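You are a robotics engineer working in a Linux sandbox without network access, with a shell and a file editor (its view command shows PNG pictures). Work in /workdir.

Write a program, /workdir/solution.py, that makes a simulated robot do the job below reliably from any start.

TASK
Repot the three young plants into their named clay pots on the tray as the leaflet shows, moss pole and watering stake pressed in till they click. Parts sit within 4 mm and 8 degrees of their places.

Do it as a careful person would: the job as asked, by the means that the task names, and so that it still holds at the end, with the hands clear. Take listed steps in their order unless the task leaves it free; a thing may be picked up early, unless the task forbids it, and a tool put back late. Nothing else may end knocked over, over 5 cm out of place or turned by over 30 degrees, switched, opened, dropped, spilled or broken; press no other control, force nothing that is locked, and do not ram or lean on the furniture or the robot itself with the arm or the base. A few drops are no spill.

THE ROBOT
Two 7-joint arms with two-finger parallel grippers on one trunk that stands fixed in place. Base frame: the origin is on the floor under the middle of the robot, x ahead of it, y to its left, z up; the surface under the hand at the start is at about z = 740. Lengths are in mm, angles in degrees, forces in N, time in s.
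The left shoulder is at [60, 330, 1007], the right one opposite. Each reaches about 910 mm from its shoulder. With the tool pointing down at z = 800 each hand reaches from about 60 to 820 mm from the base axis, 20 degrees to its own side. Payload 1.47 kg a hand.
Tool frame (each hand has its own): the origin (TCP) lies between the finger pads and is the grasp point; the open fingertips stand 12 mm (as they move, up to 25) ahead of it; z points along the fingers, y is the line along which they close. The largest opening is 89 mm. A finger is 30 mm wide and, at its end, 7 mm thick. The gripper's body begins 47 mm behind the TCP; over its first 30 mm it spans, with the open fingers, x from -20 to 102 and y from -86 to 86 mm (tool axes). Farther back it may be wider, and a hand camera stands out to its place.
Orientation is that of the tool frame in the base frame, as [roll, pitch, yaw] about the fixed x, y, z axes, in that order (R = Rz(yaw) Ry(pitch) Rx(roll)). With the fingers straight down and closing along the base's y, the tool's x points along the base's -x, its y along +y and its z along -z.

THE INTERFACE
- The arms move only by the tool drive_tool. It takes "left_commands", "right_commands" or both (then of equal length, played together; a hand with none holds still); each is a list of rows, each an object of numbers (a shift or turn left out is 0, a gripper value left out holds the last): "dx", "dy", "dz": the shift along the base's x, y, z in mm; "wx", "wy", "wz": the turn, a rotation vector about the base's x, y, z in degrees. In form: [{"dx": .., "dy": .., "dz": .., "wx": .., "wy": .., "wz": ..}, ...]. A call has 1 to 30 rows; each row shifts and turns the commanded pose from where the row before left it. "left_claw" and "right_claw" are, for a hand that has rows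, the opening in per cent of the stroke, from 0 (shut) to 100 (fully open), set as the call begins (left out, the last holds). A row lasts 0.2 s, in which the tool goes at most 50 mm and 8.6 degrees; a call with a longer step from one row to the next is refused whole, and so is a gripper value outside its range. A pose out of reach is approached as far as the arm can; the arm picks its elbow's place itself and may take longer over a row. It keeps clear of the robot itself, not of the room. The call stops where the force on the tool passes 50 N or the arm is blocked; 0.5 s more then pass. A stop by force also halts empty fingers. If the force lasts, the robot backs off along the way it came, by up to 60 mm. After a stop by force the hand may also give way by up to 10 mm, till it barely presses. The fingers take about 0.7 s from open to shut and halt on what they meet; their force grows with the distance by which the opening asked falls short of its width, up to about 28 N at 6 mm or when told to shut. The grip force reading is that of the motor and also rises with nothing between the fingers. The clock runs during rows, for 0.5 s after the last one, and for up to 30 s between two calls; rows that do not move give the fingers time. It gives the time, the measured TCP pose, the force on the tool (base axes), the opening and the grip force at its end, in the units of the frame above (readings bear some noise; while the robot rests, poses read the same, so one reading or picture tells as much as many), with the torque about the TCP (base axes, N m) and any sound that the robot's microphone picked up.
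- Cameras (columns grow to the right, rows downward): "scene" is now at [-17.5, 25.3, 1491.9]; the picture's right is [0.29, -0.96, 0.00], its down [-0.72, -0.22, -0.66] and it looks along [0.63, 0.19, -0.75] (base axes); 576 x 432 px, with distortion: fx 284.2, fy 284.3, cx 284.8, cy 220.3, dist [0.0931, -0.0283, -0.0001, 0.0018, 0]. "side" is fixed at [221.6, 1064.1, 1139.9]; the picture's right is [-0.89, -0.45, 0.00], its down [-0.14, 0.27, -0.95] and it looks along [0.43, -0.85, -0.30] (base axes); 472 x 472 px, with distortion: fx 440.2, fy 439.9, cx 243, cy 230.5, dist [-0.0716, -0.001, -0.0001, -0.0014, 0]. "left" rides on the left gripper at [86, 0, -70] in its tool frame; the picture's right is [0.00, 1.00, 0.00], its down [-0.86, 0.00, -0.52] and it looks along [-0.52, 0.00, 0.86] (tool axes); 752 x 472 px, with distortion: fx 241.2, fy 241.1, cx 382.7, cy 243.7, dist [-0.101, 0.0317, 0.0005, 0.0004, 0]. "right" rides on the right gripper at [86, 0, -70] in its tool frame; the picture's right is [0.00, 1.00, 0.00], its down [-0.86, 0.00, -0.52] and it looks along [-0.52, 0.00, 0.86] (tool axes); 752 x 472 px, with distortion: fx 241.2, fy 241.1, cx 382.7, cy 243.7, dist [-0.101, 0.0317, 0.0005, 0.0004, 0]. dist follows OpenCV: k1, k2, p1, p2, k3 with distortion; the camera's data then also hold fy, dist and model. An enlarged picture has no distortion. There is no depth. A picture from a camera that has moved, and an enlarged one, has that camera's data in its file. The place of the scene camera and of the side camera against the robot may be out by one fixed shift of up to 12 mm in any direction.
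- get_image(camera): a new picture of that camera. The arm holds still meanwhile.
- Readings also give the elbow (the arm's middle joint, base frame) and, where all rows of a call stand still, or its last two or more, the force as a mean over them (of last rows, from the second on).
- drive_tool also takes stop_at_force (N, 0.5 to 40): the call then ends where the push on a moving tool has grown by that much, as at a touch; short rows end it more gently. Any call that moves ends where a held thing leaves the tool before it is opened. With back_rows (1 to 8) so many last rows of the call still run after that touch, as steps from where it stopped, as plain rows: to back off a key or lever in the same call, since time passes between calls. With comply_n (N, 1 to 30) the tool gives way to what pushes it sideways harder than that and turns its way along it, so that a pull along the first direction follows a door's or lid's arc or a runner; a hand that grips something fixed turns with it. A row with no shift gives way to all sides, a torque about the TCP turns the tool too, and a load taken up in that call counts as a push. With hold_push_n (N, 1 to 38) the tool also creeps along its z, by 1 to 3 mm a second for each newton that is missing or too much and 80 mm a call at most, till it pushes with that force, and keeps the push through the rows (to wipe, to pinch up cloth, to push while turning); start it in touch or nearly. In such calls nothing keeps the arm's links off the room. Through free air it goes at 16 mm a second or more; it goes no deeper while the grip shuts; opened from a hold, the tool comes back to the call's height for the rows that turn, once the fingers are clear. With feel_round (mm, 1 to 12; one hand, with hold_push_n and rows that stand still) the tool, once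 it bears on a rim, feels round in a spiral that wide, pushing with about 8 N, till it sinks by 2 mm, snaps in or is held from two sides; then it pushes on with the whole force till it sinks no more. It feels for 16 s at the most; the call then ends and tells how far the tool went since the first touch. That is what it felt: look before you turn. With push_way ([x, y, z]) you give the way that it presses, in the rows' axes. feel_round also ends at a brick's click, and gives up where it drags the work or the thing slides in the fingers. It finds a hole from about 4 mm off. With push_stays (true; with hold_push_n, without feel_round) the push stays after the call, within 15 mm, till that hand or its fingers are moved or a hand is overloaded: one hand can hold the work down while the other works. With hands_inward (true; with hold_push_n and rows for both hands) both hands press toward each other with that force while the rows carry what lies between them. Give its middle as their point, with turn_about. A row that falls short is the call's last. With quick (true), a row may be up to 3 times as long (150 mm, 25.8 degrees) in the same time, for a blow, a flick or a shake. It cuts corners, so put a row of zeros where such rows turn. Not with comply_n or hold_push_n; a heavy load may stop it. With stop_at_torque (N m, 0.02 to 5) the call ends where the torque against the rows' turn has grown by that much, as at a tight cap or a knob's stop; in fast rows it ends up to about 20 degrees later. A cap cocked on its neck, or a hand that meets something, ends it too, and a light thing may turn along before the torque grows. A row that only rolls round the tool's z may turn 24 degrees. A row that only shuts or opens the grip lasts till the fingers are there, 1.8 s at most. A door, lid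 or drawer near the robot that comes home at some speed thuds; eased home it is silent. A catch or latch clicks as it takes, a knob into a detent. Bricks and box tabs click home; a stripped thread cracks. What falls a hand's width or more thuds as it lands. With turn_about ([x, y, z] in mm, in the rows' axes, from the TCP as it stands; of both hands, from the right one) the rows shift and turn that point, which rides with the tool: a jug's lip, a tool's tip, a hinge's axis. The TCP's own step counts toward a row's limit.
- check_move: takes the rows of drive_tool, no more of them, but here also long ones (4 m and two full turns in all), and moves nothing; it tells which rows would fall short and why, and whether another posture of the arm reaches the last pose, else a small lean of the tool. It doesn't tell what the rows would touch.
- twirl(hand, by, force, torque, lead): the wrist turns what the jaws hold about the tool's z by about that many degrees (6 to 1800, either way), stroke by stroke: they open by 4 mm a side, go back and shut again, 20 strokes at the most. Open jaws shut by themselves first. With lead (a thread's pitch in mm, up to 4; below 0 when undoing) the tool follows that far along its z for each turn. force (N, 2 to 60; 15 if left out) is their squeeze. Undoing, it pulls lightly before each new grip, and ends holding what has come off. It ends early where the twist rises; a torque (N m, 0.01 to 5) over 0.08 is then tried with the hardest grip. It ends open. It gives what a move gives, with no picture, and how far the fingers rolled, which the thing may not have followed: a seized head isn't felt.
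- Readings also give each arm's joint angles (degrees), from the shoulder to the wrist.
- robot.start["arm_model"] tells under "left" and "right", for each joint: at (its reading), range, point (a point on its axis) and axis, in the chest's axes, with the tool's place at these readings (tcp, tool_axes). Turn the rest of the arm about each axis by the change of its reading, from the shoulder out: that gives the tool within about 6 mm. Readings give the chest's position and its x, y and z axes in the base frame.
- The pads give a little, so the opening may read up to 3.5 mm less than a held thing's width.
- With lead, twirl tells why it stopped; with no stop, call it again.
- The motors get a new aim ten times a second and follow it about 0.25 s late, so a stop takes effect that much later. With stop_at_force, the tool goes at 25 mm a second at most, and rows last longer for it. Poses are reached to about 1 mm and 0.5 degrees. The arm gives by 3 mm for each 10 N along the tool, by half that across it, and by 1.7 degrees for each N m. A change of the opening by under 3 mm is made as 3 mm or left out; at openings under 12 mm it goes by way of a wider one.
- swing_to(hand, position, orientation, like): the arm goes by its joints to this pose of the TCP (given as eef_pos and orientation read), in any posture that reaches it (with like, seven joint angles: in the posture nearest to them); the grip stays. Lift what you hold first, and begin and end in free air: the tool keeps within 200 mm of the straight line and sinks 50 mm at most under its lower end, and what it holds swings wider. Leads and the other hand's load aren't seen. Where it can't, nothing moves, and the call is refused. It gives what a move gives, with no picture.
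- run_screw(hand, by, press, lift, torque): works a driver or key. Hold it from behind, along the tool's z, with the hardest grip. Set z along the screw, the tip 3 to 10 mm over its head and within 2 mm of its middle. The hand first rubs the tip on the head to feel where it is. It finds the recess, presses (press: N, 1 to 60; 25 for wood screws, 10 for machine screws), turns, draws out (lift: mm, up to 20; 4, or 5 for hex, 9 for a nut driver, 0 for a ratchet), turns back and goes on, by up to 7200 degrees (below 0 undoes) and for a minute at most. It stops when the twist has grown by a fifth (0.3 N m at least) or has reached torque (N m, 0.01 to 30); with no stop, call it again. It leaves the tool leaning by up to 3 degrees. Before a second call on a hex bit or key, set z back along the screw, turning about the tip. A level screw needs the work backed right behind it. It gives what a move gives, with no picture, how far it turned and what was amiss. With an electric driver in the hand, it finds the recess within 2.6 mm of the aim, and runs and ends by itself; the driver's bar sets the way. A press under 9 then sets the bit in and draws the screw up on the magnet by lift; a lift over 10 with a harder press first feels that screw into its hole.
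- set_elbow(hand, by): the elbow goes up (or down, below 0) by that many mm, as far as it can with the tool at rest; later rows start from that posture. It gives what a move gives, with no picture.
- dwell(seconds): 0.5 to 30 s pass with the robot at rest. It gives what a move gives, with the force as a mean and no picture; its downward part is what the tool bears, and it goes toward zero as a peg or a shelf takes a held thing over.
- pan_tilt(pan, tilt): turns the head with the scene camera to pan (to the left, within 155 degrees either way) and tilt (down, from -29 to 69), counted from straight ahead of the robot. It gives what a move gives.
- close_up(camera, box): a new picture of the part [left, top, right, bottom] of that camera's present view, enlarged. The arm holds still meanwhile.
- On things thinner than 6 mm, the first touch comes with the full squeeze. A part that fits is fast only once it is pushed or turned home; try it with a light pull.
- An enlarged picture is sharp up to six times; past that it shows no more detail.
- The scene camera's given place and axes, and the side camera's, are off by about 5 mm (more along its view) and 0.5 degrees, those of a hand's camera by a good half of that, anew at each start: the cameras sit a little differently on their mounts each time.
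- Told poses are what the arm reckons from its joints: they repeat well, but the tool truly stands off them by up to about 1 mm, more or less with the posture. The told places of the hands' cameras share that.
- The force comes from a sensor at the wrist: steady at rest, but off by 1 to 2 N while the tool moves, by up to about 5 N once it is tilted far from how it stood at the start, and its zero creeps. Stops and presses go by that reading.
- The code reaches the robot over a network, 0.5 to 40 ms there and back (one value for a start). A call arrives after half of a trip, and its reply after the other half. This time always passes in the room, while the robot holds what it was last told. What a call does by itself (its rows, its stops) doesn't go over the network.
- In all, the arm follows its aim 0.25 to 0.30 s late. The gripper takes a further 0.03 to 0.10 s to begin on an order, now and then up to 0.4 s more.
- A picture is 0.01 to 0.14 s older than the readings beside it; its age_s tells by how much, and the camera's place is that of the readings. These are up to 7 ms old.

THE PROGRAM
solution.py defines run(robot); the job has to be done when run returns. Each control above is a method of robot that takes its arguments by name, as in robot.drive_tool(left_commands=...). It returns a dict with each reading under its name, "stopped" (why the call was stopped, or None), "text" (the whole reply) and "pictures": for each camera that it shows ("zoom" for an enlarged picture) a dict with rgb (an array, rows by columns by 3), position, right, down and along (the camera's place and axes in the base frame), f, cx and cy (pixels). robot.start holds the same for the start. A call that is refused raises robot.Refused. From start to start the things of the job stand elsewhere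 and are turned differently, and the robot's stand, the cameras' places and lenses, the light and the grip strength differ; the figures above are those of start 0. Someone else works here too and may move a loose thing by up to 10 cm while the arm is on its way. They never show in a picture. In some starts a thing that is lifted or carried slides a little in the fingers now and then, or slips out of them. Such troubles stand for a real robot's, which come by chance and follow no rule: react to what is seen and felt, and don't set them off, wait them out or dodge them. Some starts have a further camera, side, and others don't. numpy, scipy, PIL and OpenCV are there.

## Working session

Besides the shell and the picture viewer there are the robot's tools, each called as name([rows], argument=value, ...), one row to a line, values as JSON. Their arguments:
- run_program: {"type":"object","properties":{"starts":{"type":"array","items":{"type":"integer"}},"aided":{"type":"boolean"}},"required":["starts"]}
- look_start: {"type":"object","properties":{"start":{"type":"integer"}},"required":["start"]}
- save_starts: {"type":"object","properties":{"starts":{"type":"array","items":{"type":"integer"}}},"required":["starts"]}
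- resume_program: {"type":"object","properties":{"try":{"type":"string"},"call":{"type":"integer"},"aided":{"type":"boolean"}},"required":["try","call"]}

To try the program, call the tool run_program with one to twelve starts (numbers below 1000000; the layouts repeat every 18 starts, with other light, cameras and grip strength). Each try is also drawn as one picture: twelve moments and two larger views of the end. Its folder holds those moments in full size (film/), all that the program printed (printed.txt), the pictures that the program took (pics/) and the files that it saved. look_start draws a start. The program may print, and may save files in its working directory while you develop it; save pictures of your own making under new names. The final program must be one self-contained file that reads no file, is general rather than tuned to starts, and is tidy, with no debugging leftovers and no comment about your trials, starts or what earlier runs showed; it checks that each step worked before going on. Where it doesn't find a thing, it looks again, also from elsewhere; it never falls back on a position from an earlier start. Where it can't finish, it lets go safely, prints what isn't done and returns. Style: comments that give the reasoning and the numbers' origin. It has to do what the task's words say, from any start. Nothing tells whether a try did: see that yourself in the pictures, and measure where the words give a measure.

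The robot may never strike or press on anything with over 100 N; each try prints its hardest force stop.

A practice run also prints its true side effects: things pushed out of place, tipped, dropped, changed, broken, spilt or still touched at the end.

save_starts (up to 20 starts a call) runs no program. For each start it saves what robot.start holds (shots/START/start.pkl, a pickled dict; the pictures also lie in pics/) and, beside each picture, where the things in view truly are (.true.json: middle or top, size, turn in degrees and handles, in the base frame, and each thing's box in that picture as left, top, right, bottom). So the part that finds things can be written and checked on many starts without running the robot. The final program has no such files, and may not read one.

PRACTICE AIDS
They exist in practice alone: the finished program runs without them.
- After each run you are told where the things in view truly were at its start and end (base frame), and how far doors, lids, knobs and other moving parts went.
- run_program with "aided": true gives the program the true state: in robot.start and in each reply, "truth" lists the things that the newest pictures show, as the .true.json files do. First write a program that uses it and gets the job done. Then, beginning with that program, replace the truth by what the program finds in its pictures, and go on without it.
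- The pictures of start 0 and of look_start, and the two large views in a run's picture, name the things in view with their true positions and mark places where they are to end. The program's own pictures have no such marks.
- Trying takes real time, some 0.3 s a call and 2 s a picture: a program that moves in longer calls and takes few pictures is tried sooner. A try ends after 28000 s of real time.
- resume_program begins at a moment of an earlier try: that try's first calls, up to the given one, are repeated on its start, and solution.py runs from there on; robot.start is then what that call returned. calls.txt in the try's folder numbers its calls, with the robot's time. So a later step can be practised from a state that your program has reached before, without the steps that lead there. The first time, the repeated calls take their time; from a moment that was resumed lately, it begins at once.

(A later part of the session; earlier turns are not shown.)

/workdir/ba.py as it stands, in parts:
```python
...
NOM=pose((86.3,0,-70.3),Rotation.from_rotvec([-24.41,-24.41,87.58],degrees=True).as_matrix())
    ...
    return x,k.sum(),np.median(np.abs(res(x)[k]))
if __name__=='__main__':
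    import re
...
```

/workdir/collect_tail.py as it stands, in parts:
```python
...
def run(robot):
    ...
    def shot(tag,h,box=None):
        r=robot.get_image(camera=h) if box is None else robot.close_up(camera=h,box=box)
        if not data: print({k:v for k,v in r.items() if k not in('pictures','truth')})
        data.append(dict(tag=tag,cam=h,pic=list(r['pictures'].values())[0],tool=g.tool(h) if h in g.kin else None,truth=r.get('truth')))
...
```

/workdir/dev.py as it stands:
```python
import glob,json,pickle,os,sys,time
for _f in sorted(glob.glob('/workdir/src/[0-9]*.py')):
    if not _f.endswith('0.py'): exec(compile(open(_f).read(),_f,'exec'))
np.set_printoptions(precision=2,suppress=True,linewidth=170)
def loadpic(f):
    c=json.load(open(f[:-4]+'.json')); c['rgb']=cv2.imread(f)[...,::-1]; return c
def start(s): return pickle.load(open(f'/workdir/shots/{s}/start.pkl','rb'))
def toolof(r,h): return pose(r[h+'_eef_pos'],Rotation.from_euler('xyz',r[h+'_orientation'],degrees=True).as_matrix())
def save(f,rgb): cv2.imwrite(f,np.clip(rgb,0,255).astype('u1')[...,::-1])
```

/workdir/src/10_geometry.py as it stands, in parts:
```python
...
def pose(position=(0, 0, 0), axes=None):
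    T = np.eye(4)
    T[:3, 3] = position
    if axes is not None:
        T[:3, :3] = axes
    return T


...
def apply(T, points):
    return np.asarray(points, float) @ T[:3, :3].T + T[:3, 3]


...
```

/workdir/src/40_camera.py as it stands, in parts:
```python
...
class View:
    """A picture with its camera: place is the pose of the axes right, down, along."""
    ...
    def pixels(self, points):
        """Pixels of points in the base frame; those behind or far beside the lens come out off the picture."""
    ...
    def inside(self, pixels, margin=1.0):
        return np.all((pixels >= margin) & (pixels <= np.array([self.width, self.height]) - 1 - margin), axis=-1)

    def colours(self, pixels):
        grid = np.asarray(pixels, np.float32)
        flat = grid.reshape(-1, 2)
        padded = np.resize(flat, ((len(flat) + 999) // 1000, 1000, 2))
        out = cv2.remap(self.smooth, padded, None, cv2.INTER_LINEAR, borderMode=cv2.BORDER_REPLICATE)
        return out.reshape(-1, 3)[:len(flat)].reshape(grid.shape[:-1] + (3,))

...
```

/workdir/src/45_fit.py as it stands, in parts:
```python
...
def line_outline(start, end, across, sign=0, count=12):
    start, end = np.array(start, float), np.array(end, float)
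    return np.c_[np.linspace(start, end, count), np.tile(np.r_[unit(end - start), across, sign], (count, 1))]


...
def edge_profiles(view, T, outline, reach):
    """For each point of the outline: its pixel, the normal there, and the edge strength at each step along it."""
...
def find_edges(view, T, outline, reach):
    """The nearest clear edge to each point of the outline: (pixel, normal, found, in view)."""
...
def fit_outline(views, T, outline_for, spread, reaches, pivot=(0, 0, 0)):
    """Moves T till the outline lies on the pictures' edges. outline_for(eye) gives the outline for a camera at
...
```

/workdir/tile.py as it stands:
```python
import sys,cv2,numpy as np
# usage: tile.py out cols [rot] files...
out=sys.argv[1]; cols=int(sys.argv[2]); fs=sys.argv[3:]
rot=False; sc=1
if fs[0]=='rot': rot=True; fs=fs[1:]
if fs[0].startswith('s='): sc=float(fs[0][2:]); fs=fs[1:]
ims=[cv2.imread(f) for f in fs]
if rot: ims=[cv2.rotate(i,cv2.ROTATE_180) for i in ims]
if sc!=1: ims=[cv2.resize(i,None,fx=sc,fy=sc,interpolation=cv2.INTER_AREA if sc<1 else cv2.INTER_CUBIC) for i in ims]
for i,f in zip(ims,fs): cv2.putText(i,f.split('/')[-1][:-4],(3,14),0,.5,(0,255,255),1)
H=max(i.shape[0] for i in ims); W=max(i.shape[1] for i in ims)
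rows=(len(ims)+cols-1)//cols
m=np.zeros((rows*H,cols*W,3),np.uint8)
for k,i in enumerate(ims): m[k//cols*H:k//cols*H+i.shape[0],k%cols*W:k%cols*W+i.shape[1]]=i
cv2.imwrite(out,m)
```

View /workdir/a.png

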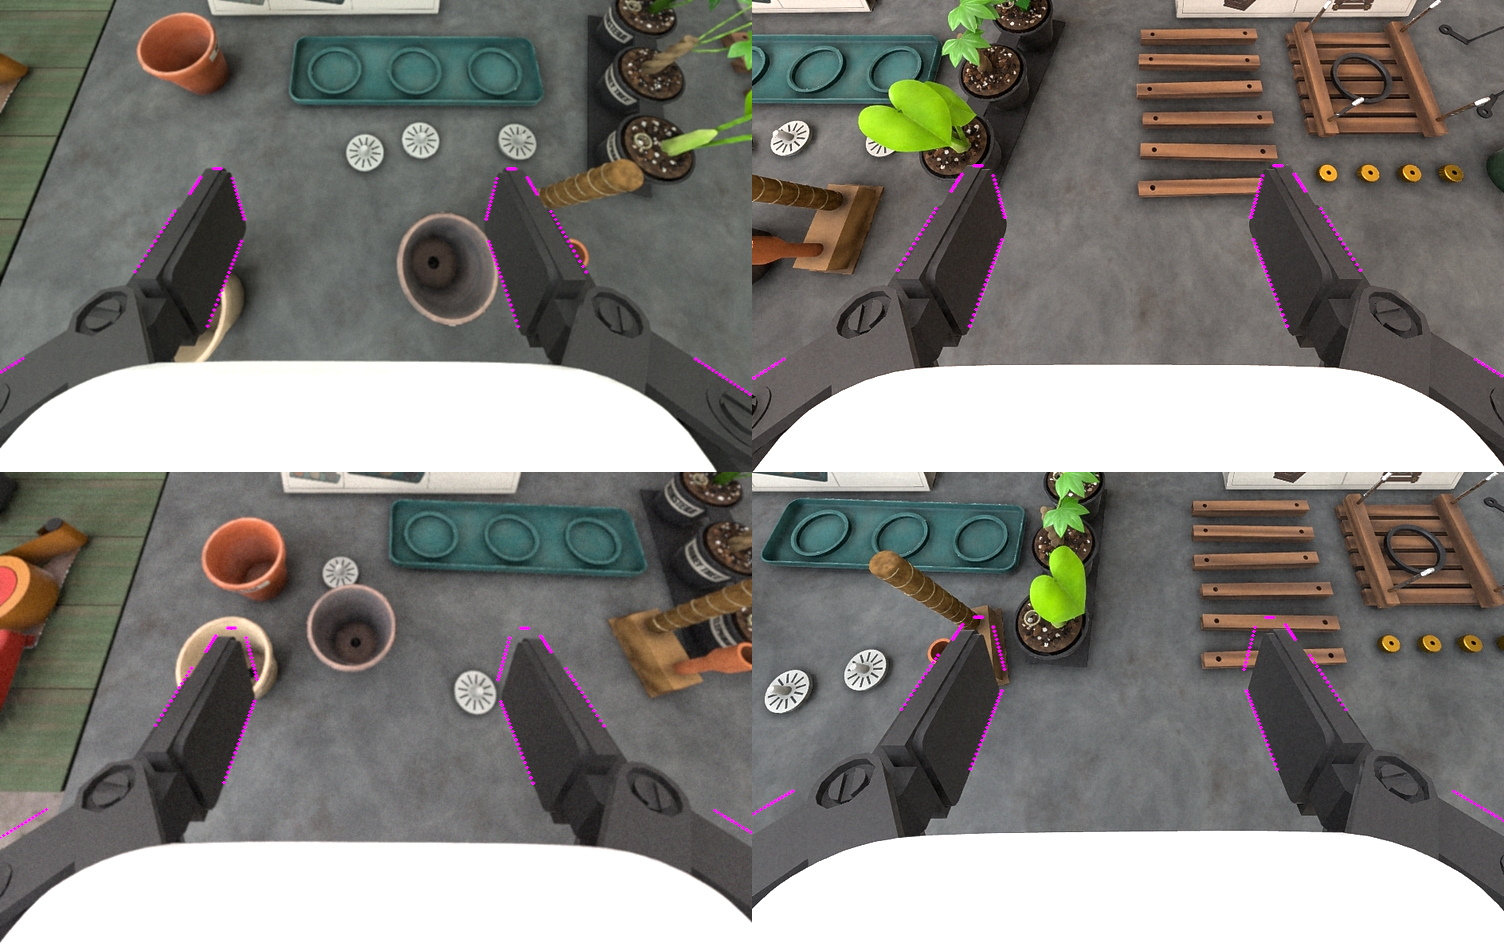

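```bash
cd /workdir && cat > t4.py <<'EOF'
from dev import *
from ba import ba,NOM
seg=[[(-10,44.4,11.95),(10,44.4,11.95),(0,-1,1),1,12],[(-14.7,44.4,6),(-14.7,44.4,-22),(-1,-1,0),1,16],[(15.2,51.4,7),(15.2,51.4,0),(1,1,0),1,6],[(14.6,52.95,-6),(14.6,52.9,-24),(1,1,0),1,12],
     [(13.8,47.5,12.5),(13.8,50,12.5),(0,0,1),1,5],[(6,71.1,-38),(6,79.8,-47),(0,1,1),1,12],[(25,2,-47.6),(25,26,-47.6),(0,0,1),-1,8]]
def outline(seg):
    o=np.vstack([line_outline(*s) for s in seg]); m=o*[1,-1,1,1,-1,1,1,-1,1,1]; return np.vstack([o,m])
def search(view,o,shifts,gap):
    _,normal,_,_=edge_profiles(view,np.eye(4),o,1)
    px=view.pixels(o[None,:,:3]+shifts[:,None])
    a,b=view.colours(px+gap*normal),view.colours(px-gap*normal)
    ch=((a-b)/((a+b).mean(-1,keepdims=True)/2+40)).mean(-1)*o[:,9]
    m=(np.clip(ch,-.1,.25)*view.inside(px,2)).sum(1)
    return shifts[m.argmax()]
t=np.arange(-8,8.1,.8); G=np.stack(np.meshgrid(t,t,t),-1).reshape(-1,3)
def cal(v,n=6):
    v.place=NOM.copy()
    s=search(v,outline(seg[:n]),G,2.)
    return fit_outline([v],pose(s),lambda e:outline(seg[:n]),[2,2,2,.01,.01,.01],(1.2,1))
if __name__=='__main__':
  for st in (0,11):
    D=pickle.load(open(f'runs/008_start{st}/data.pkl','rb'))
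    for h in('left','right'):
        for d in [dict(pic=D['start']['pictures'][h],tag='start')]+[d for d in D['data'] if d['cam']==h and d['tag']!='calz']:
            v=View(d['pic']); T,sh=cal(v); o=outline(seg[6:]); t_,n_,f_,_=find_edges(v,T,o,12)
            print(st,h,d['tag'],T[:3,3],round(sh,2),np.median(np.sum((t_-v.pixels(apply(T,o[:,:3])))*n_,1)).round(2))
  R=[]
  for s in range(18):
    for h in('left','right'):
        T,sh=cal(View(start(s)['pictures'][h])); R.append(np.r_[T[:3,3],sh])
  R=np.array(R); print(R.reshape(-1,8),R.mean(0),R.std(0))
EOF
time python3 t4.py
```

```text
0 left start [-0.94 -3.03 -0.83] 0.93 1.38
0 left cal [-0.86 -3.09 -0.66] 0.94 9.66
0 left s1 [-1.04 -3.07 -0.57] 0.96 -0.23
0 left s2 [-1.13 -3.03 -0.57] 0.95 0.02
0 left s3 [-0.91 -3.19 -0.76] 0.94 0.57
0 right start [ 1.19  0.74 -1.6 ] 0.89 -1.97
0 right cal [ 1.32  0.73 -1.67] 0.85 8.7
0 right s3 [ 1.21  0.76 -1.53] 0.82 -2.16
0 right s2 [ 1.23  0.78 -1.66] 0.94 -1.8
11 left start [ 2.38  1.48 -3.3 ] 0.91 1.02
11 left cal [ 2.4   1.39 -3.26] 0.9 -10.5
11 left s1 [ 2.12  1.51 -3.14] 0.88 0.16
11 left s2 [ 2.07  1.24 -2.53] 0.85 -2.74
11 left s3 [ 2.14  1.41 -3.12] 0.93 0.11
11 right start [ 5.06 -0.52 -2.91] 0.82 1.14
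11 right cal [ 5.04 -0.54 -3.02] 0.81 -10.5
11 right s3 [ 5.03 -0.48 -2.42] 0.85 -1.28
11 right s2 [ 4.93 -0.47 -2.62] 0.89 -0.32
[[-0.94 -3.03 -0.83  0.93  1.19  0.74 -1.6   0.89]
 [ 5.2  -0.04 -5.78  0.98 -1.76  0.6  -1.52  0.94]
 [ 2.66  3.36 -6.13  0.97  0.94 -3.27 -7.94  0.51]
 [ 3.84  1.18 -0.85  0.97  4.44 -2.41 -8.07  0.91]
 [ 2.51  2.52 -3.48  0.95 -1.09 -0.28 -1.35  0.91]
 [ 3.3   1.32 -2.84  0.9  -0.91  0.32  0.66  0.9 ]
 [ 3.59  0.44 -4.95  0.95 -3.81 -1.13  0.99  0.94]
 [ 1.43 -2.89 -1.98  0.86  3.14 -1.65  1.73  0.92]
 [-1.44  1.26  3.48  0.94  2.27  0.28 -1.59  0.9 ]
 [ 2.86 -1.64 -1.37  0.92 -4.08 -0.84  1.93  0.93]
 [ 5.91  1.05 -2.88  0.86  0.88 -0.03 -1.55  0.86]
 [ 2.38  1.48 -3.3   0.91  5.06 -0.52 -2.91  0.82]
 [ 3.14 -0.69 -4.22  0.98 -0.14 -0.44 -0.26  0.86]
 [-2.52  1.27  4.93  0.9  -1.77 -1.23  2.74  0.92]
 [-1.58  0.22  5.94  0.88  1.2  -2.02 -1.99  0.9 ]
 [-2.58 -0.89 -0.86  0.92  5.44  0.21 -7.56  0.96]
 [ 0.18  0.73 -2.87  0.91  2.66  0.25 -3.62  0.92]
 [ 2.11 -0.82 -4.6   0.93 -0.77 -0.23 -4.16  0.9 ]] [ 1.19 -0.19 -1.91  0.9 ] [2.65 1.47 3.28 0.08]
real	0m11.429s
user	0m10.675s
sys	0m1.162s
```

```bash
cd /workdir && cat carve.py showc.py && python3 showc.py && ls -la carved.pkl && ls runs/007_start0/pics | head -50 | tr '\n' ' '
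```

```text
from dev import *
NOM=pose((86.3,0,-70.3),Rotation.from_rotvec([-24.41,-24.41,87.58],degrees=True).as_matrix())
C={'left':[-0.78,-2.56,-0.42,0.02,-0.15,0.27],'right':[0.93,0.35,-1.93,-0.08,0.27,-0.16]}
PK=upright(681,-102,748,-15.2)
def views_():
    out=[]
    fs=[f for f in sorted(glob.glob('runs/007_start0/pics/*zoom.png')) if int(f[-12:-9])>=25]
    for k,f in enumerate(fs):
        h='right' if int(f[-12:-9])<56 else 'left'
        v=View(loadpic(f)); v.tool=v.told@inverse(NOM); v.place=v.tool@inverse(nudged(np.eye(4),np.array(C[h]),NOM[:3,3]))@NOM; v.k=k; out.append(v)
    return out
def green(v):
    c=v.smooth; return (c[...,1]-np.maximum(c[...,0]*.985,c[...,2])>2)&(c[...,1]-c[...,2]>0.16*c[...,1]+3)
def gripmask(v):
    m=np.zeros((v.height,v.width),'u1')
    for b in ((-15,15,5,14,-17,25),(-9,9,5,21,-17,15),(-15,15,5,27,-48,-14),(-8,8,5,58,-60,-27),(-25,26,-51,51,-60,-47)):
        for s in (1,-1):
            P=np.array([[x,s*y,z] for x in b[:2] for y in b[2:4] for z in b[4:]]); cv2.fillConvexPoly(m,cv2.convexHull(v.pixels(apply(v.tool,P)).astype('i4')),1)
    return cv2.dilate(m,np.ones((9,9)))>0
if __name__=='__main__':
    V=views_(); res={}
    for name,cx in (('ear',-114.3),('money',0),('monstera',114.3)):
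        T=PK@pose((cx,0,0)); g=np.mgrid[-60:60.1:1.25,-66:30:1.25,66:255:1.25]; P=np.moveaxis(g,0,-1); W=apply(T,P.reshape(-1,3))
        n=np.zeros(len(W)); bad=np.zeros(len(W))
        for k in range(0,len(V),3):
            sn=np.zeros(len(W),bool); ok=np.zeros(len(W),bool)
            for v in V[k:k+3]:
                px=v.pixels(W); ins=v.inside(px); u=np.clip(px.round().astype(int),0,[v.width-1,v.height-1])
                gm=cv2.dilate(green(v).astype('u1'),np.ones((5,5)))>0
                s=ins&~gripmask(v)[u[:,1],u[:,0]]; sn|=s; ok|=s&gm[u[:,1],u[:,0]]
            n+=sn; bad+=sn&~ok
        occ=((n>=6)&(bad<=0)).reshape(P.shape[:3]); res[name]=P[occ]; print(name,occ.sum(),P[occ].min(0),P[occ].max(0))
    pickle.dump(res,open('carved.pkl','wb'))
    import matplotlib; matplotlib.use('Agg'); import matplotlib.pyplot as plt
from dev import *
res=pickle.load(open('carved.pkl','rb')); S=3.4
def panel(P,a,b,c,ra,rb,sg=1):
    im=np.full((int((rb[1]-rb[0])*S),int((ra[1]-ra[0])*S),3),255,'u1')
    for g in range(-300,300,10):
        col=(200,200,200) if g%50 else (90,90,90); x=int((g-ra[0])*S); y=int((rb[1]-g)*S)
        cv2.line(im,(x,0),(x,9999),col); cv2.line(im,(0,y),(9999,y),col)
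        if g%20==0: cv2.putText(im,str(g),(x+1,10),0,.35,(0,0,0)); cv2.putText(im,str(g),(0,y-1),0,.35,(0,0,0))
    P=P[np.argsort(sg*P[:,c])]; t=((P[:,c]-P[:,c].min())/np.ptp(P[:,c])*255).astype('u1'); cols=cv2.applyColorMap(t[:,None],cv2.COLORMAP_JET)[:,0]
    for p,cl in zip(P,cols): cv2.circle(im,(int((p[a]-ra[0])*S),int((rb[1]-p[b])*S)),2,cl.tolist(),-1)
    return im
cols=[]
for n,P in res.items():
    top=np.hstack([panel(P,0,2,1,(-58,58),(60,255)),panel(P,1,2,0,(-66,14),(60,255),-1)]); bot=panel(P,0,1,2,(-58,138),(-66,24))
    w=min(top.shape[1],bot.shape[1]); cols.append(np.vstack([top[:,:w],bot[:,:w]]))
save('a.png',np.hstack(cols))
-rw-r--r-- 1 agent agent 2648562 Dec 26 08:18 carved.pkl
000_left.json 000_left.png 000_right.json 000_right.png 000_scene.json 000_scene.png 000_side.json 000_side.png 004_left.json 004_left.png 005_zoom.json 005_zoom.png 008_left.json 008_left.png 009_zoom.json 009_zoom.png 011_left.json 011_left.png 012_zoom.json 012_zoom.png 017_right.json 017_right.png 019_right.json 019_right.png 021_right.json 021_right.png 022_scene.json 022_scene.png 025_zoom.json 025_zoom.png 026_zoom.json 026_zoom.png 027_zoom.json 027_zoom.png 030_zoom.json 030_zoom.png 031_zoom.json 031_zoom.png 032_zoom.json 032_zoom.png 035_zoom.json 035_zoom.png 036_zoom.json 036_zoom.png 037_zoom.json 037_zoom.png 039_zoom.json 039_zoom.png 040_zoom.json 040_zoom.png 
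```

View /workdir/a.png

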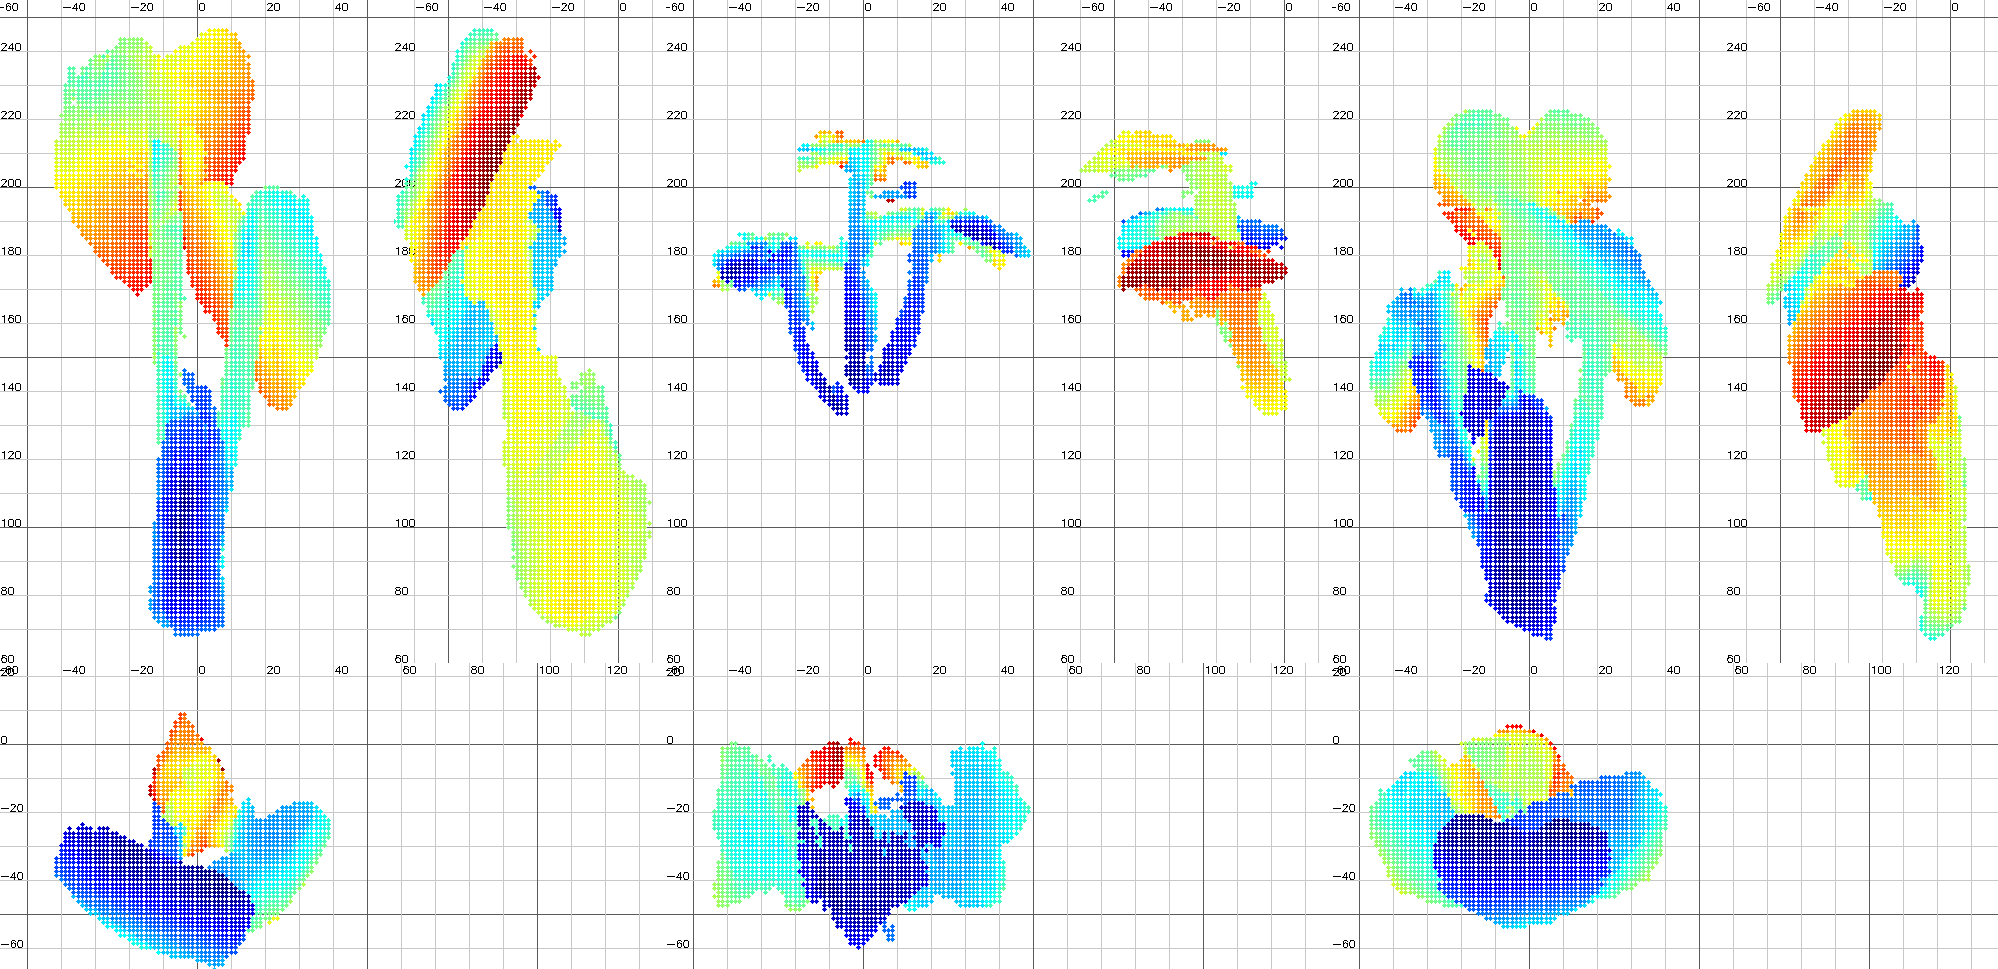

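```bash
cd /workdir && python3 tile.py b.png 4 s=0.6 $(ls runs/007_start0/pics/*zoom.png | awk -F/ '{n=substr($4,1,3)+0; if(n>=25) print}' | awk 'NR%3==1 || NR%6==0' | head -16)
```

```text
(no output)
```

View /workdir/b.png

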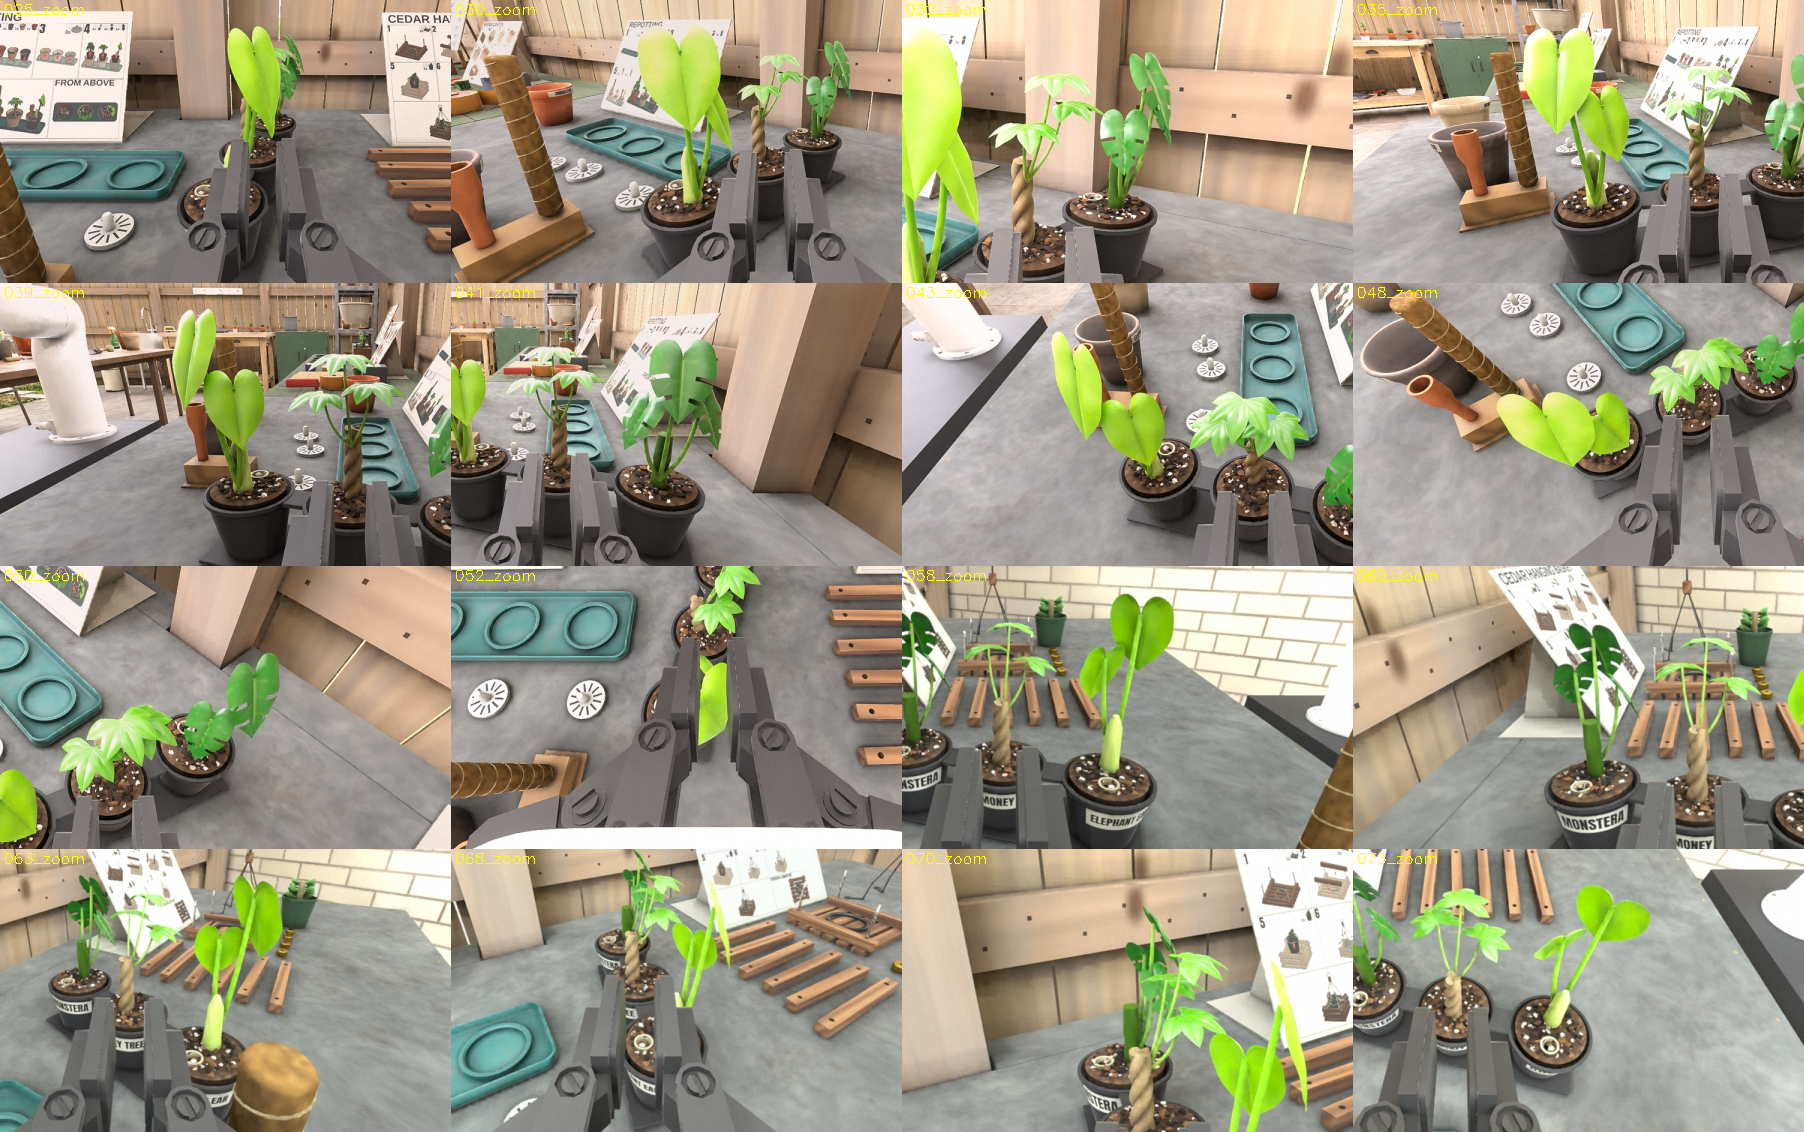

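```bash
cd /workdir && cat > lay.py <<'EOF'
from dev import *
def truth(s):
    out={}
    for f in sorted(glob.glob(f'/workdir/shots/{s}/pics/*.true.json')):
        j=json.load(open(f)); j=j['things'] if isinstance(j,dict) else j
        for t in j: out[(t['name'],tuple(t['centre']))]=t
    return list(out.values())
if __name__=='__main__':
    print(sorted({t['name'] for s in range(18) for t in truth(s)}))
    sh={'windowsill tray':'TR','terracotta windowsill pot':'pT','cream windowsill pot':'pC','slate windowsill pot':'pS','drain disc':'d','young monstera':'mon'}
    for s in range(18):
        T=truth(s); L=[]
        for t in sorted(T,key=lambda t:t['name']):
            n=t['name']
            k=sh.get(n) or ('pack' if 'nursery' in n else 'blk' if 'block' in n else 'pole' if 'pole' in n else 'LF' if 'leaflet' in n else None)
            if k: L.append('%s(%d,%d%s)'%(k,t['centre'][0],t['centre'][1],'' if k in('d','pole') else ',%d'%t['yaw']))
        print(s,' '.join(L))
    for t in truth(0): print(t['name'],t['centre'],t['size'],t['yaw'],t['foot_top_z'])
EOF
python3 lay.py
```

```text
['cane block', 'cedar slat', 'cream windowsill pot', 'drain disc', 'leaflet', 'moss pole', 'nursery pack', 'slate windowsill pot', 'terracotta windowsill pot', 'watering stake', 'windowsill tray', 'young elephant ear', 'young money tree', 'young monstera']
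0 blk(472,95,-94) pC(384,504,-98) d(582,313) d(602,227) d(600,78) pole(502,93) pack(681,-102,-105) pS(430,219,-81) pT(717,583,16) TR(724,231,-90) mon(790,-140,-15)
1 blk(559,-90,-93) pC(482,494,152) d(550,157) d(586,14) d(386,-42) pole(589,-92) pack(688,-275,-66) pS(418,184,-19) pT(740,418,-91) TR(728,67,-89) mon(797,-236,24)
2 blk(564,30,-96) pC(495,410,-89) d(494,525) d(567,211) d(453,123) pole(594,27) pack(697,-103,-85) pS(416,256,-56) pT(707,539,10) TR(707,206,-90) mon(812,-101,5)
3 blk(565,-104,-101) pC(553,427,-30) d(579,96) d(506,4) d(452,136) pole(594,-109) pack(634,-216,-93) pS(472,270,-103) pT(733,515,-88) TR(734,100,-93) mon(748,-232,-3)
4 blk(494,-33,-84) pC(395,428,117) d(586,183) d(494,128) d(584,66) pole(524,-30) pack(602,-197,-78) pS(459,266,-101) pT(681,556,20) TR(726,153,-89) mon(715,-182,12)
5 pC(477,608,-3) d(537,303) d(397,219) d(492,-24) pole(535,137) pS(456,458,-176) pT(683,608,-29) TR(708,243,-88) mon(811,-164,-21)
6 blk(556,-36,-99) pC(439,461,96) d(379,15) d(557,98) d(860,-30) pole(586,-40) pack(567,-176,-84) pS(523,264,46) pT(708,437,170) TR(708,133,-90) mon(682,-172,6)
7 blk(512,-60,-86) pC(599,571,5) d(593,136) d(599,456) d(552,41) pole(542,-58) pS(493,253,94) pT(722,425,166) TR(729,95,-91) mon(831,-211,13)
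8 blk(590,-60,-67) pC(490,503,-81) d(604,173) d(589,83) d(459,84) pole(617,-48) pack(722,-236,-110) pS(505,326,-87) pT(722,512,61) TR(739,149,-90) mon(826,-283,-20)
9 blk(552,-62,-62) pC(521,527,-29) d(601,242) d(437,154) d(581,76) pole(579,-48) pack(614,-196,-94) pS(519,352,170) pT(716,461,-151) TR(724,155,-93) mon(728,-213,-4)
10 blk(561,45,-89) pC(454,592,-64) d(378,94) d(611,211) d(491,165) pole(591,46) pack(704,-60,-89) pS(479,304,-84) pT(686,597,-163) TR(720,230,-90) mon(819,-67,1)
11 pC(508,479,-5) d(666,358) d(484,162) d(513,64) pole(571,-90) pack(677,-216,-94) pS(553,330,-171) pT(654,480,93) TR(732,72,88) mon(791,-233,-4)
12 blk(535,11,-104) pC(533,644,117) d(463,223) d(573,132) d(470,329) pole(564,4) pack(633,-121,-82) pS(515,463,-36) pT(729,558,3) TR(716,187,-87) mon(748,-114,8)
13 blk(565,-62,-90) pC(559,529,73) d(499,163) d(427,-78) d(514,54) pole(595,-62) pack(662,-172,-92) pS(543,307,2) pT(721,513,69) TR(722,142,-95) mon(776,-184,-2)
14 blk(542,44,-89) pC(532,650,7) d(560,333) d(572,142) d(421,128) pole(572,45) pack(665,-120,-70) pS(511,481,98) pT(732,550,111) TR(732,227,-94) mon(776,-90,20)
15 blk(569,41,-90) pC(514,606,111) d(491,215) d(522,125) d(592,268) LF(934,330,-92) pole(599,41) pack(711,-117,-115) pS(467,405,114) pT(724,608,-55) TR(720,230,-90) mon(812,-173,-25)
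16 blk(565,-112,-90) pC(451,443,-90) d(442,64) d(573,159) d(586,24) pole(595,-112) pack(654,-230,-80) pS(479,304,-171) pT(712,486,12) TR(726,90,-89) mon(768,-219,10)
17 blk(470,32,-110) pC(512,498,-20) d(488,181) d(570,147) d(437,-80) pole(498,22) pack(629,-222,-91) pS(501,331,-64) pT(727,422,140) TR(732,56,87) mon(744,-233,-1)
windowsill tray [724.0, 231.0, 750.0] [410.0, 125.0, 20.0] -90.0 [740.0, 760.0]
terracotta windowsill pot [717.0, 583.0, 790.0] [110.0, 110.0, 101.0] 16.0 [740.0, 841.0]
drain disc [582.0, 313.0, 755.0] [56.0, 56.0, 31.0] 23.0 [740.0, 771.0]
young monstera [790.0, -140.0, 861.0] [87.0, 100.0, 225.0] -15.0 [748.0, 973.0]
cream windowsill pot [384.0, 504.0, 790.0] [110.0, 110.0, 101.0] -98.0 [740.0, 841.0]
drain disc [602.0, 227.0, 755.0] [56.0, 56.0, 31.0] -93.0 [740.0, 771.0]
young money tree [679.0, -112.0, 856.0] [104.0, 102.0, 217.0] -15.0 [748.0, 965.0]
slate windowsill pot [430.0, 219.0, 790.0] [110.0, 110.0, 101.0] -81.0 [740.0, 841.0]
drain disc [600.0, 78.0, 755.0] [56.0, 56.0, 31.0] -71.0 [740.0, 771.0]
young elephant ear [568.0, -81.0, 872.0] [82.0, 100.0, 249.0] -15.0 [748.0, 997.0]
moss pole [502.0, 93.0, 857.0] [25.0, 25.0, 222.0] -94.0 [746.0, 968.0]
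watering stake [442.0, 97.0, 808.0] [28.0, 28.0, 124.0] -94.0 [746.0, 870.0]
cane block [472.0, 95.0, 759.0] [60.0, 116.0, 38.0] -94.0 [740.0, 778.0]
nursery pack [681.0, -102.0, 777.0] [93.0, 321.0, 75.0] -105.0 [740.0, 815.0]
cedar slat [525.0, -415.0, 750.0] [200.0, 20.0, 20.0] -88.0 [740.0, 760.0]
cedar slat [577.0, -419.0, 750.0] [200.0, 20.0, 20.0] -91.0 [740.0, 760.0]
```

```bash
cd /workdir && python3 tile.py a.png 4 s=0.6 $(ls runs/003_start0/pics/*.png | grep -v 000_ | head -24) ; ls runs/00[2-6]_start0/pics/*.png | grep -v 000_ | wc -l;  ls runs/00[2-6]_start0/pics/*.png | grep -v 000_ | cut -d/ -f2,4 | tr '\n' ' '
```

```text
112
002_start0/004_scene.png 002_start0/005_zoom.png 002_start0/007_left.png 002_start0/008_zoom.png 002_start0/009_zoom.png 002_start0/010_zoom.png 002_start0/011_zoom.png 002_start0/012_zoom.png 002_start0/013_zoom.png 002_start0/014_zoom.png 003_start0/005_left.png 003_start0/006_zoom.png 003_start0/007_left.png 003_start0/008_zoom.png 003_start0/009_left.png 003_start0/010_zoom.png 003_start0/011_left.png 003_start0/012_zoom.png 003_start0/013_left.png 003_start0/014_zoom.png 003_start0/015_left.png 003_start0/016_zoom.png 003_start0/018_left.png 003_start0/019_zoom.png 003_start0/020_left.png 003_start0/021_zoom.png 003_start0/022_left.png 003_start0/023_zoom.png 003_start0/024_left.png 003_start0/025_zoom.png 003_start0/030_right.png 003_start0/031_zoom.png 003_start0/032_right.png 003_start0/033_zoom.png 003_start0/034_right.png 003_start0/035_zoom.png 003_start0/038_scene.png 003_start0/039_zoom.png 003_start0/040_scene.png 003_start0/041_zoom.png 003_start0/042_scene.png 003_start0/043_zoom.png 003_start0/044_side.png 003_start0/045_zoom.png 003_start0/046_side.png 003_start0/047_zoom.png 003_start0/048_side.png 003_start0/049_zoom.png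 003_start0/050_side.png 003_start0/051_zoom.png 004_start0/006_side.png 004_start0/007_zoom.png 004_start0/008_left.png 004_start0/010_side.png 004_start0/011_zoom.png 004_start0/012_left.png 004_start0/015_side.png 004_start0/016_zoom.png 004_start0/017_left.png 004_start0/019_side.png 004_start0/020_zoom.png 004_start0/021_left.png 004_start0/024_side.png 004_start0/025_zoom.png 004_start0/028_side.png 004_start0/029_zoom.png 004_start0/031_side.png 004_start0/032_zoom.png 004_start0/034_side.png 004_start0/035_zoom.png 004_start0/036_side.png 004_start0/037_zoom.png 005_start0/006_side.png 005_start0/007_zoom.png 005_start0/009_side.png 005_start0/010_zoom.png 005_start0/013_side.png 005_start0/014_zoom.png 005_start0/015_side.png 005_start0/016_zoom.png 005_start0/020_side.png 005_start0/021_zoom.png 005_start0/023_side.png 005_start0/024_zoom.png 005_start0/026_side.png 005_start0/027_zoom.png 005_start0/028_side.png 005_start0/029_zoom.png 005_start0/037_side.png 005_start0/039_side.png 005_start0/041_side.png 005_start0/044_side.png 005_start0/046_side.png 005_start0/048_side.png 005_start0/050_side.png 005_start0/053_side.png 005_start0/055_side.png 005_start0/057_side.png 005_start0/059_side.png 005_start0/062_side.png 005_start0/064_side.png 005_start0/066_side.png 005_start0/067_side.png 005_start0/068_zoom.png 005_start0/069_scene.png 005_start0/070_zoom.png 006_start0/006_side.png 006_start0/007_side.png 006_start0/008_zoom.png 006_start0/017_side.png 006_start0/018_side.png 006_start0/019_zoom.png 
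```

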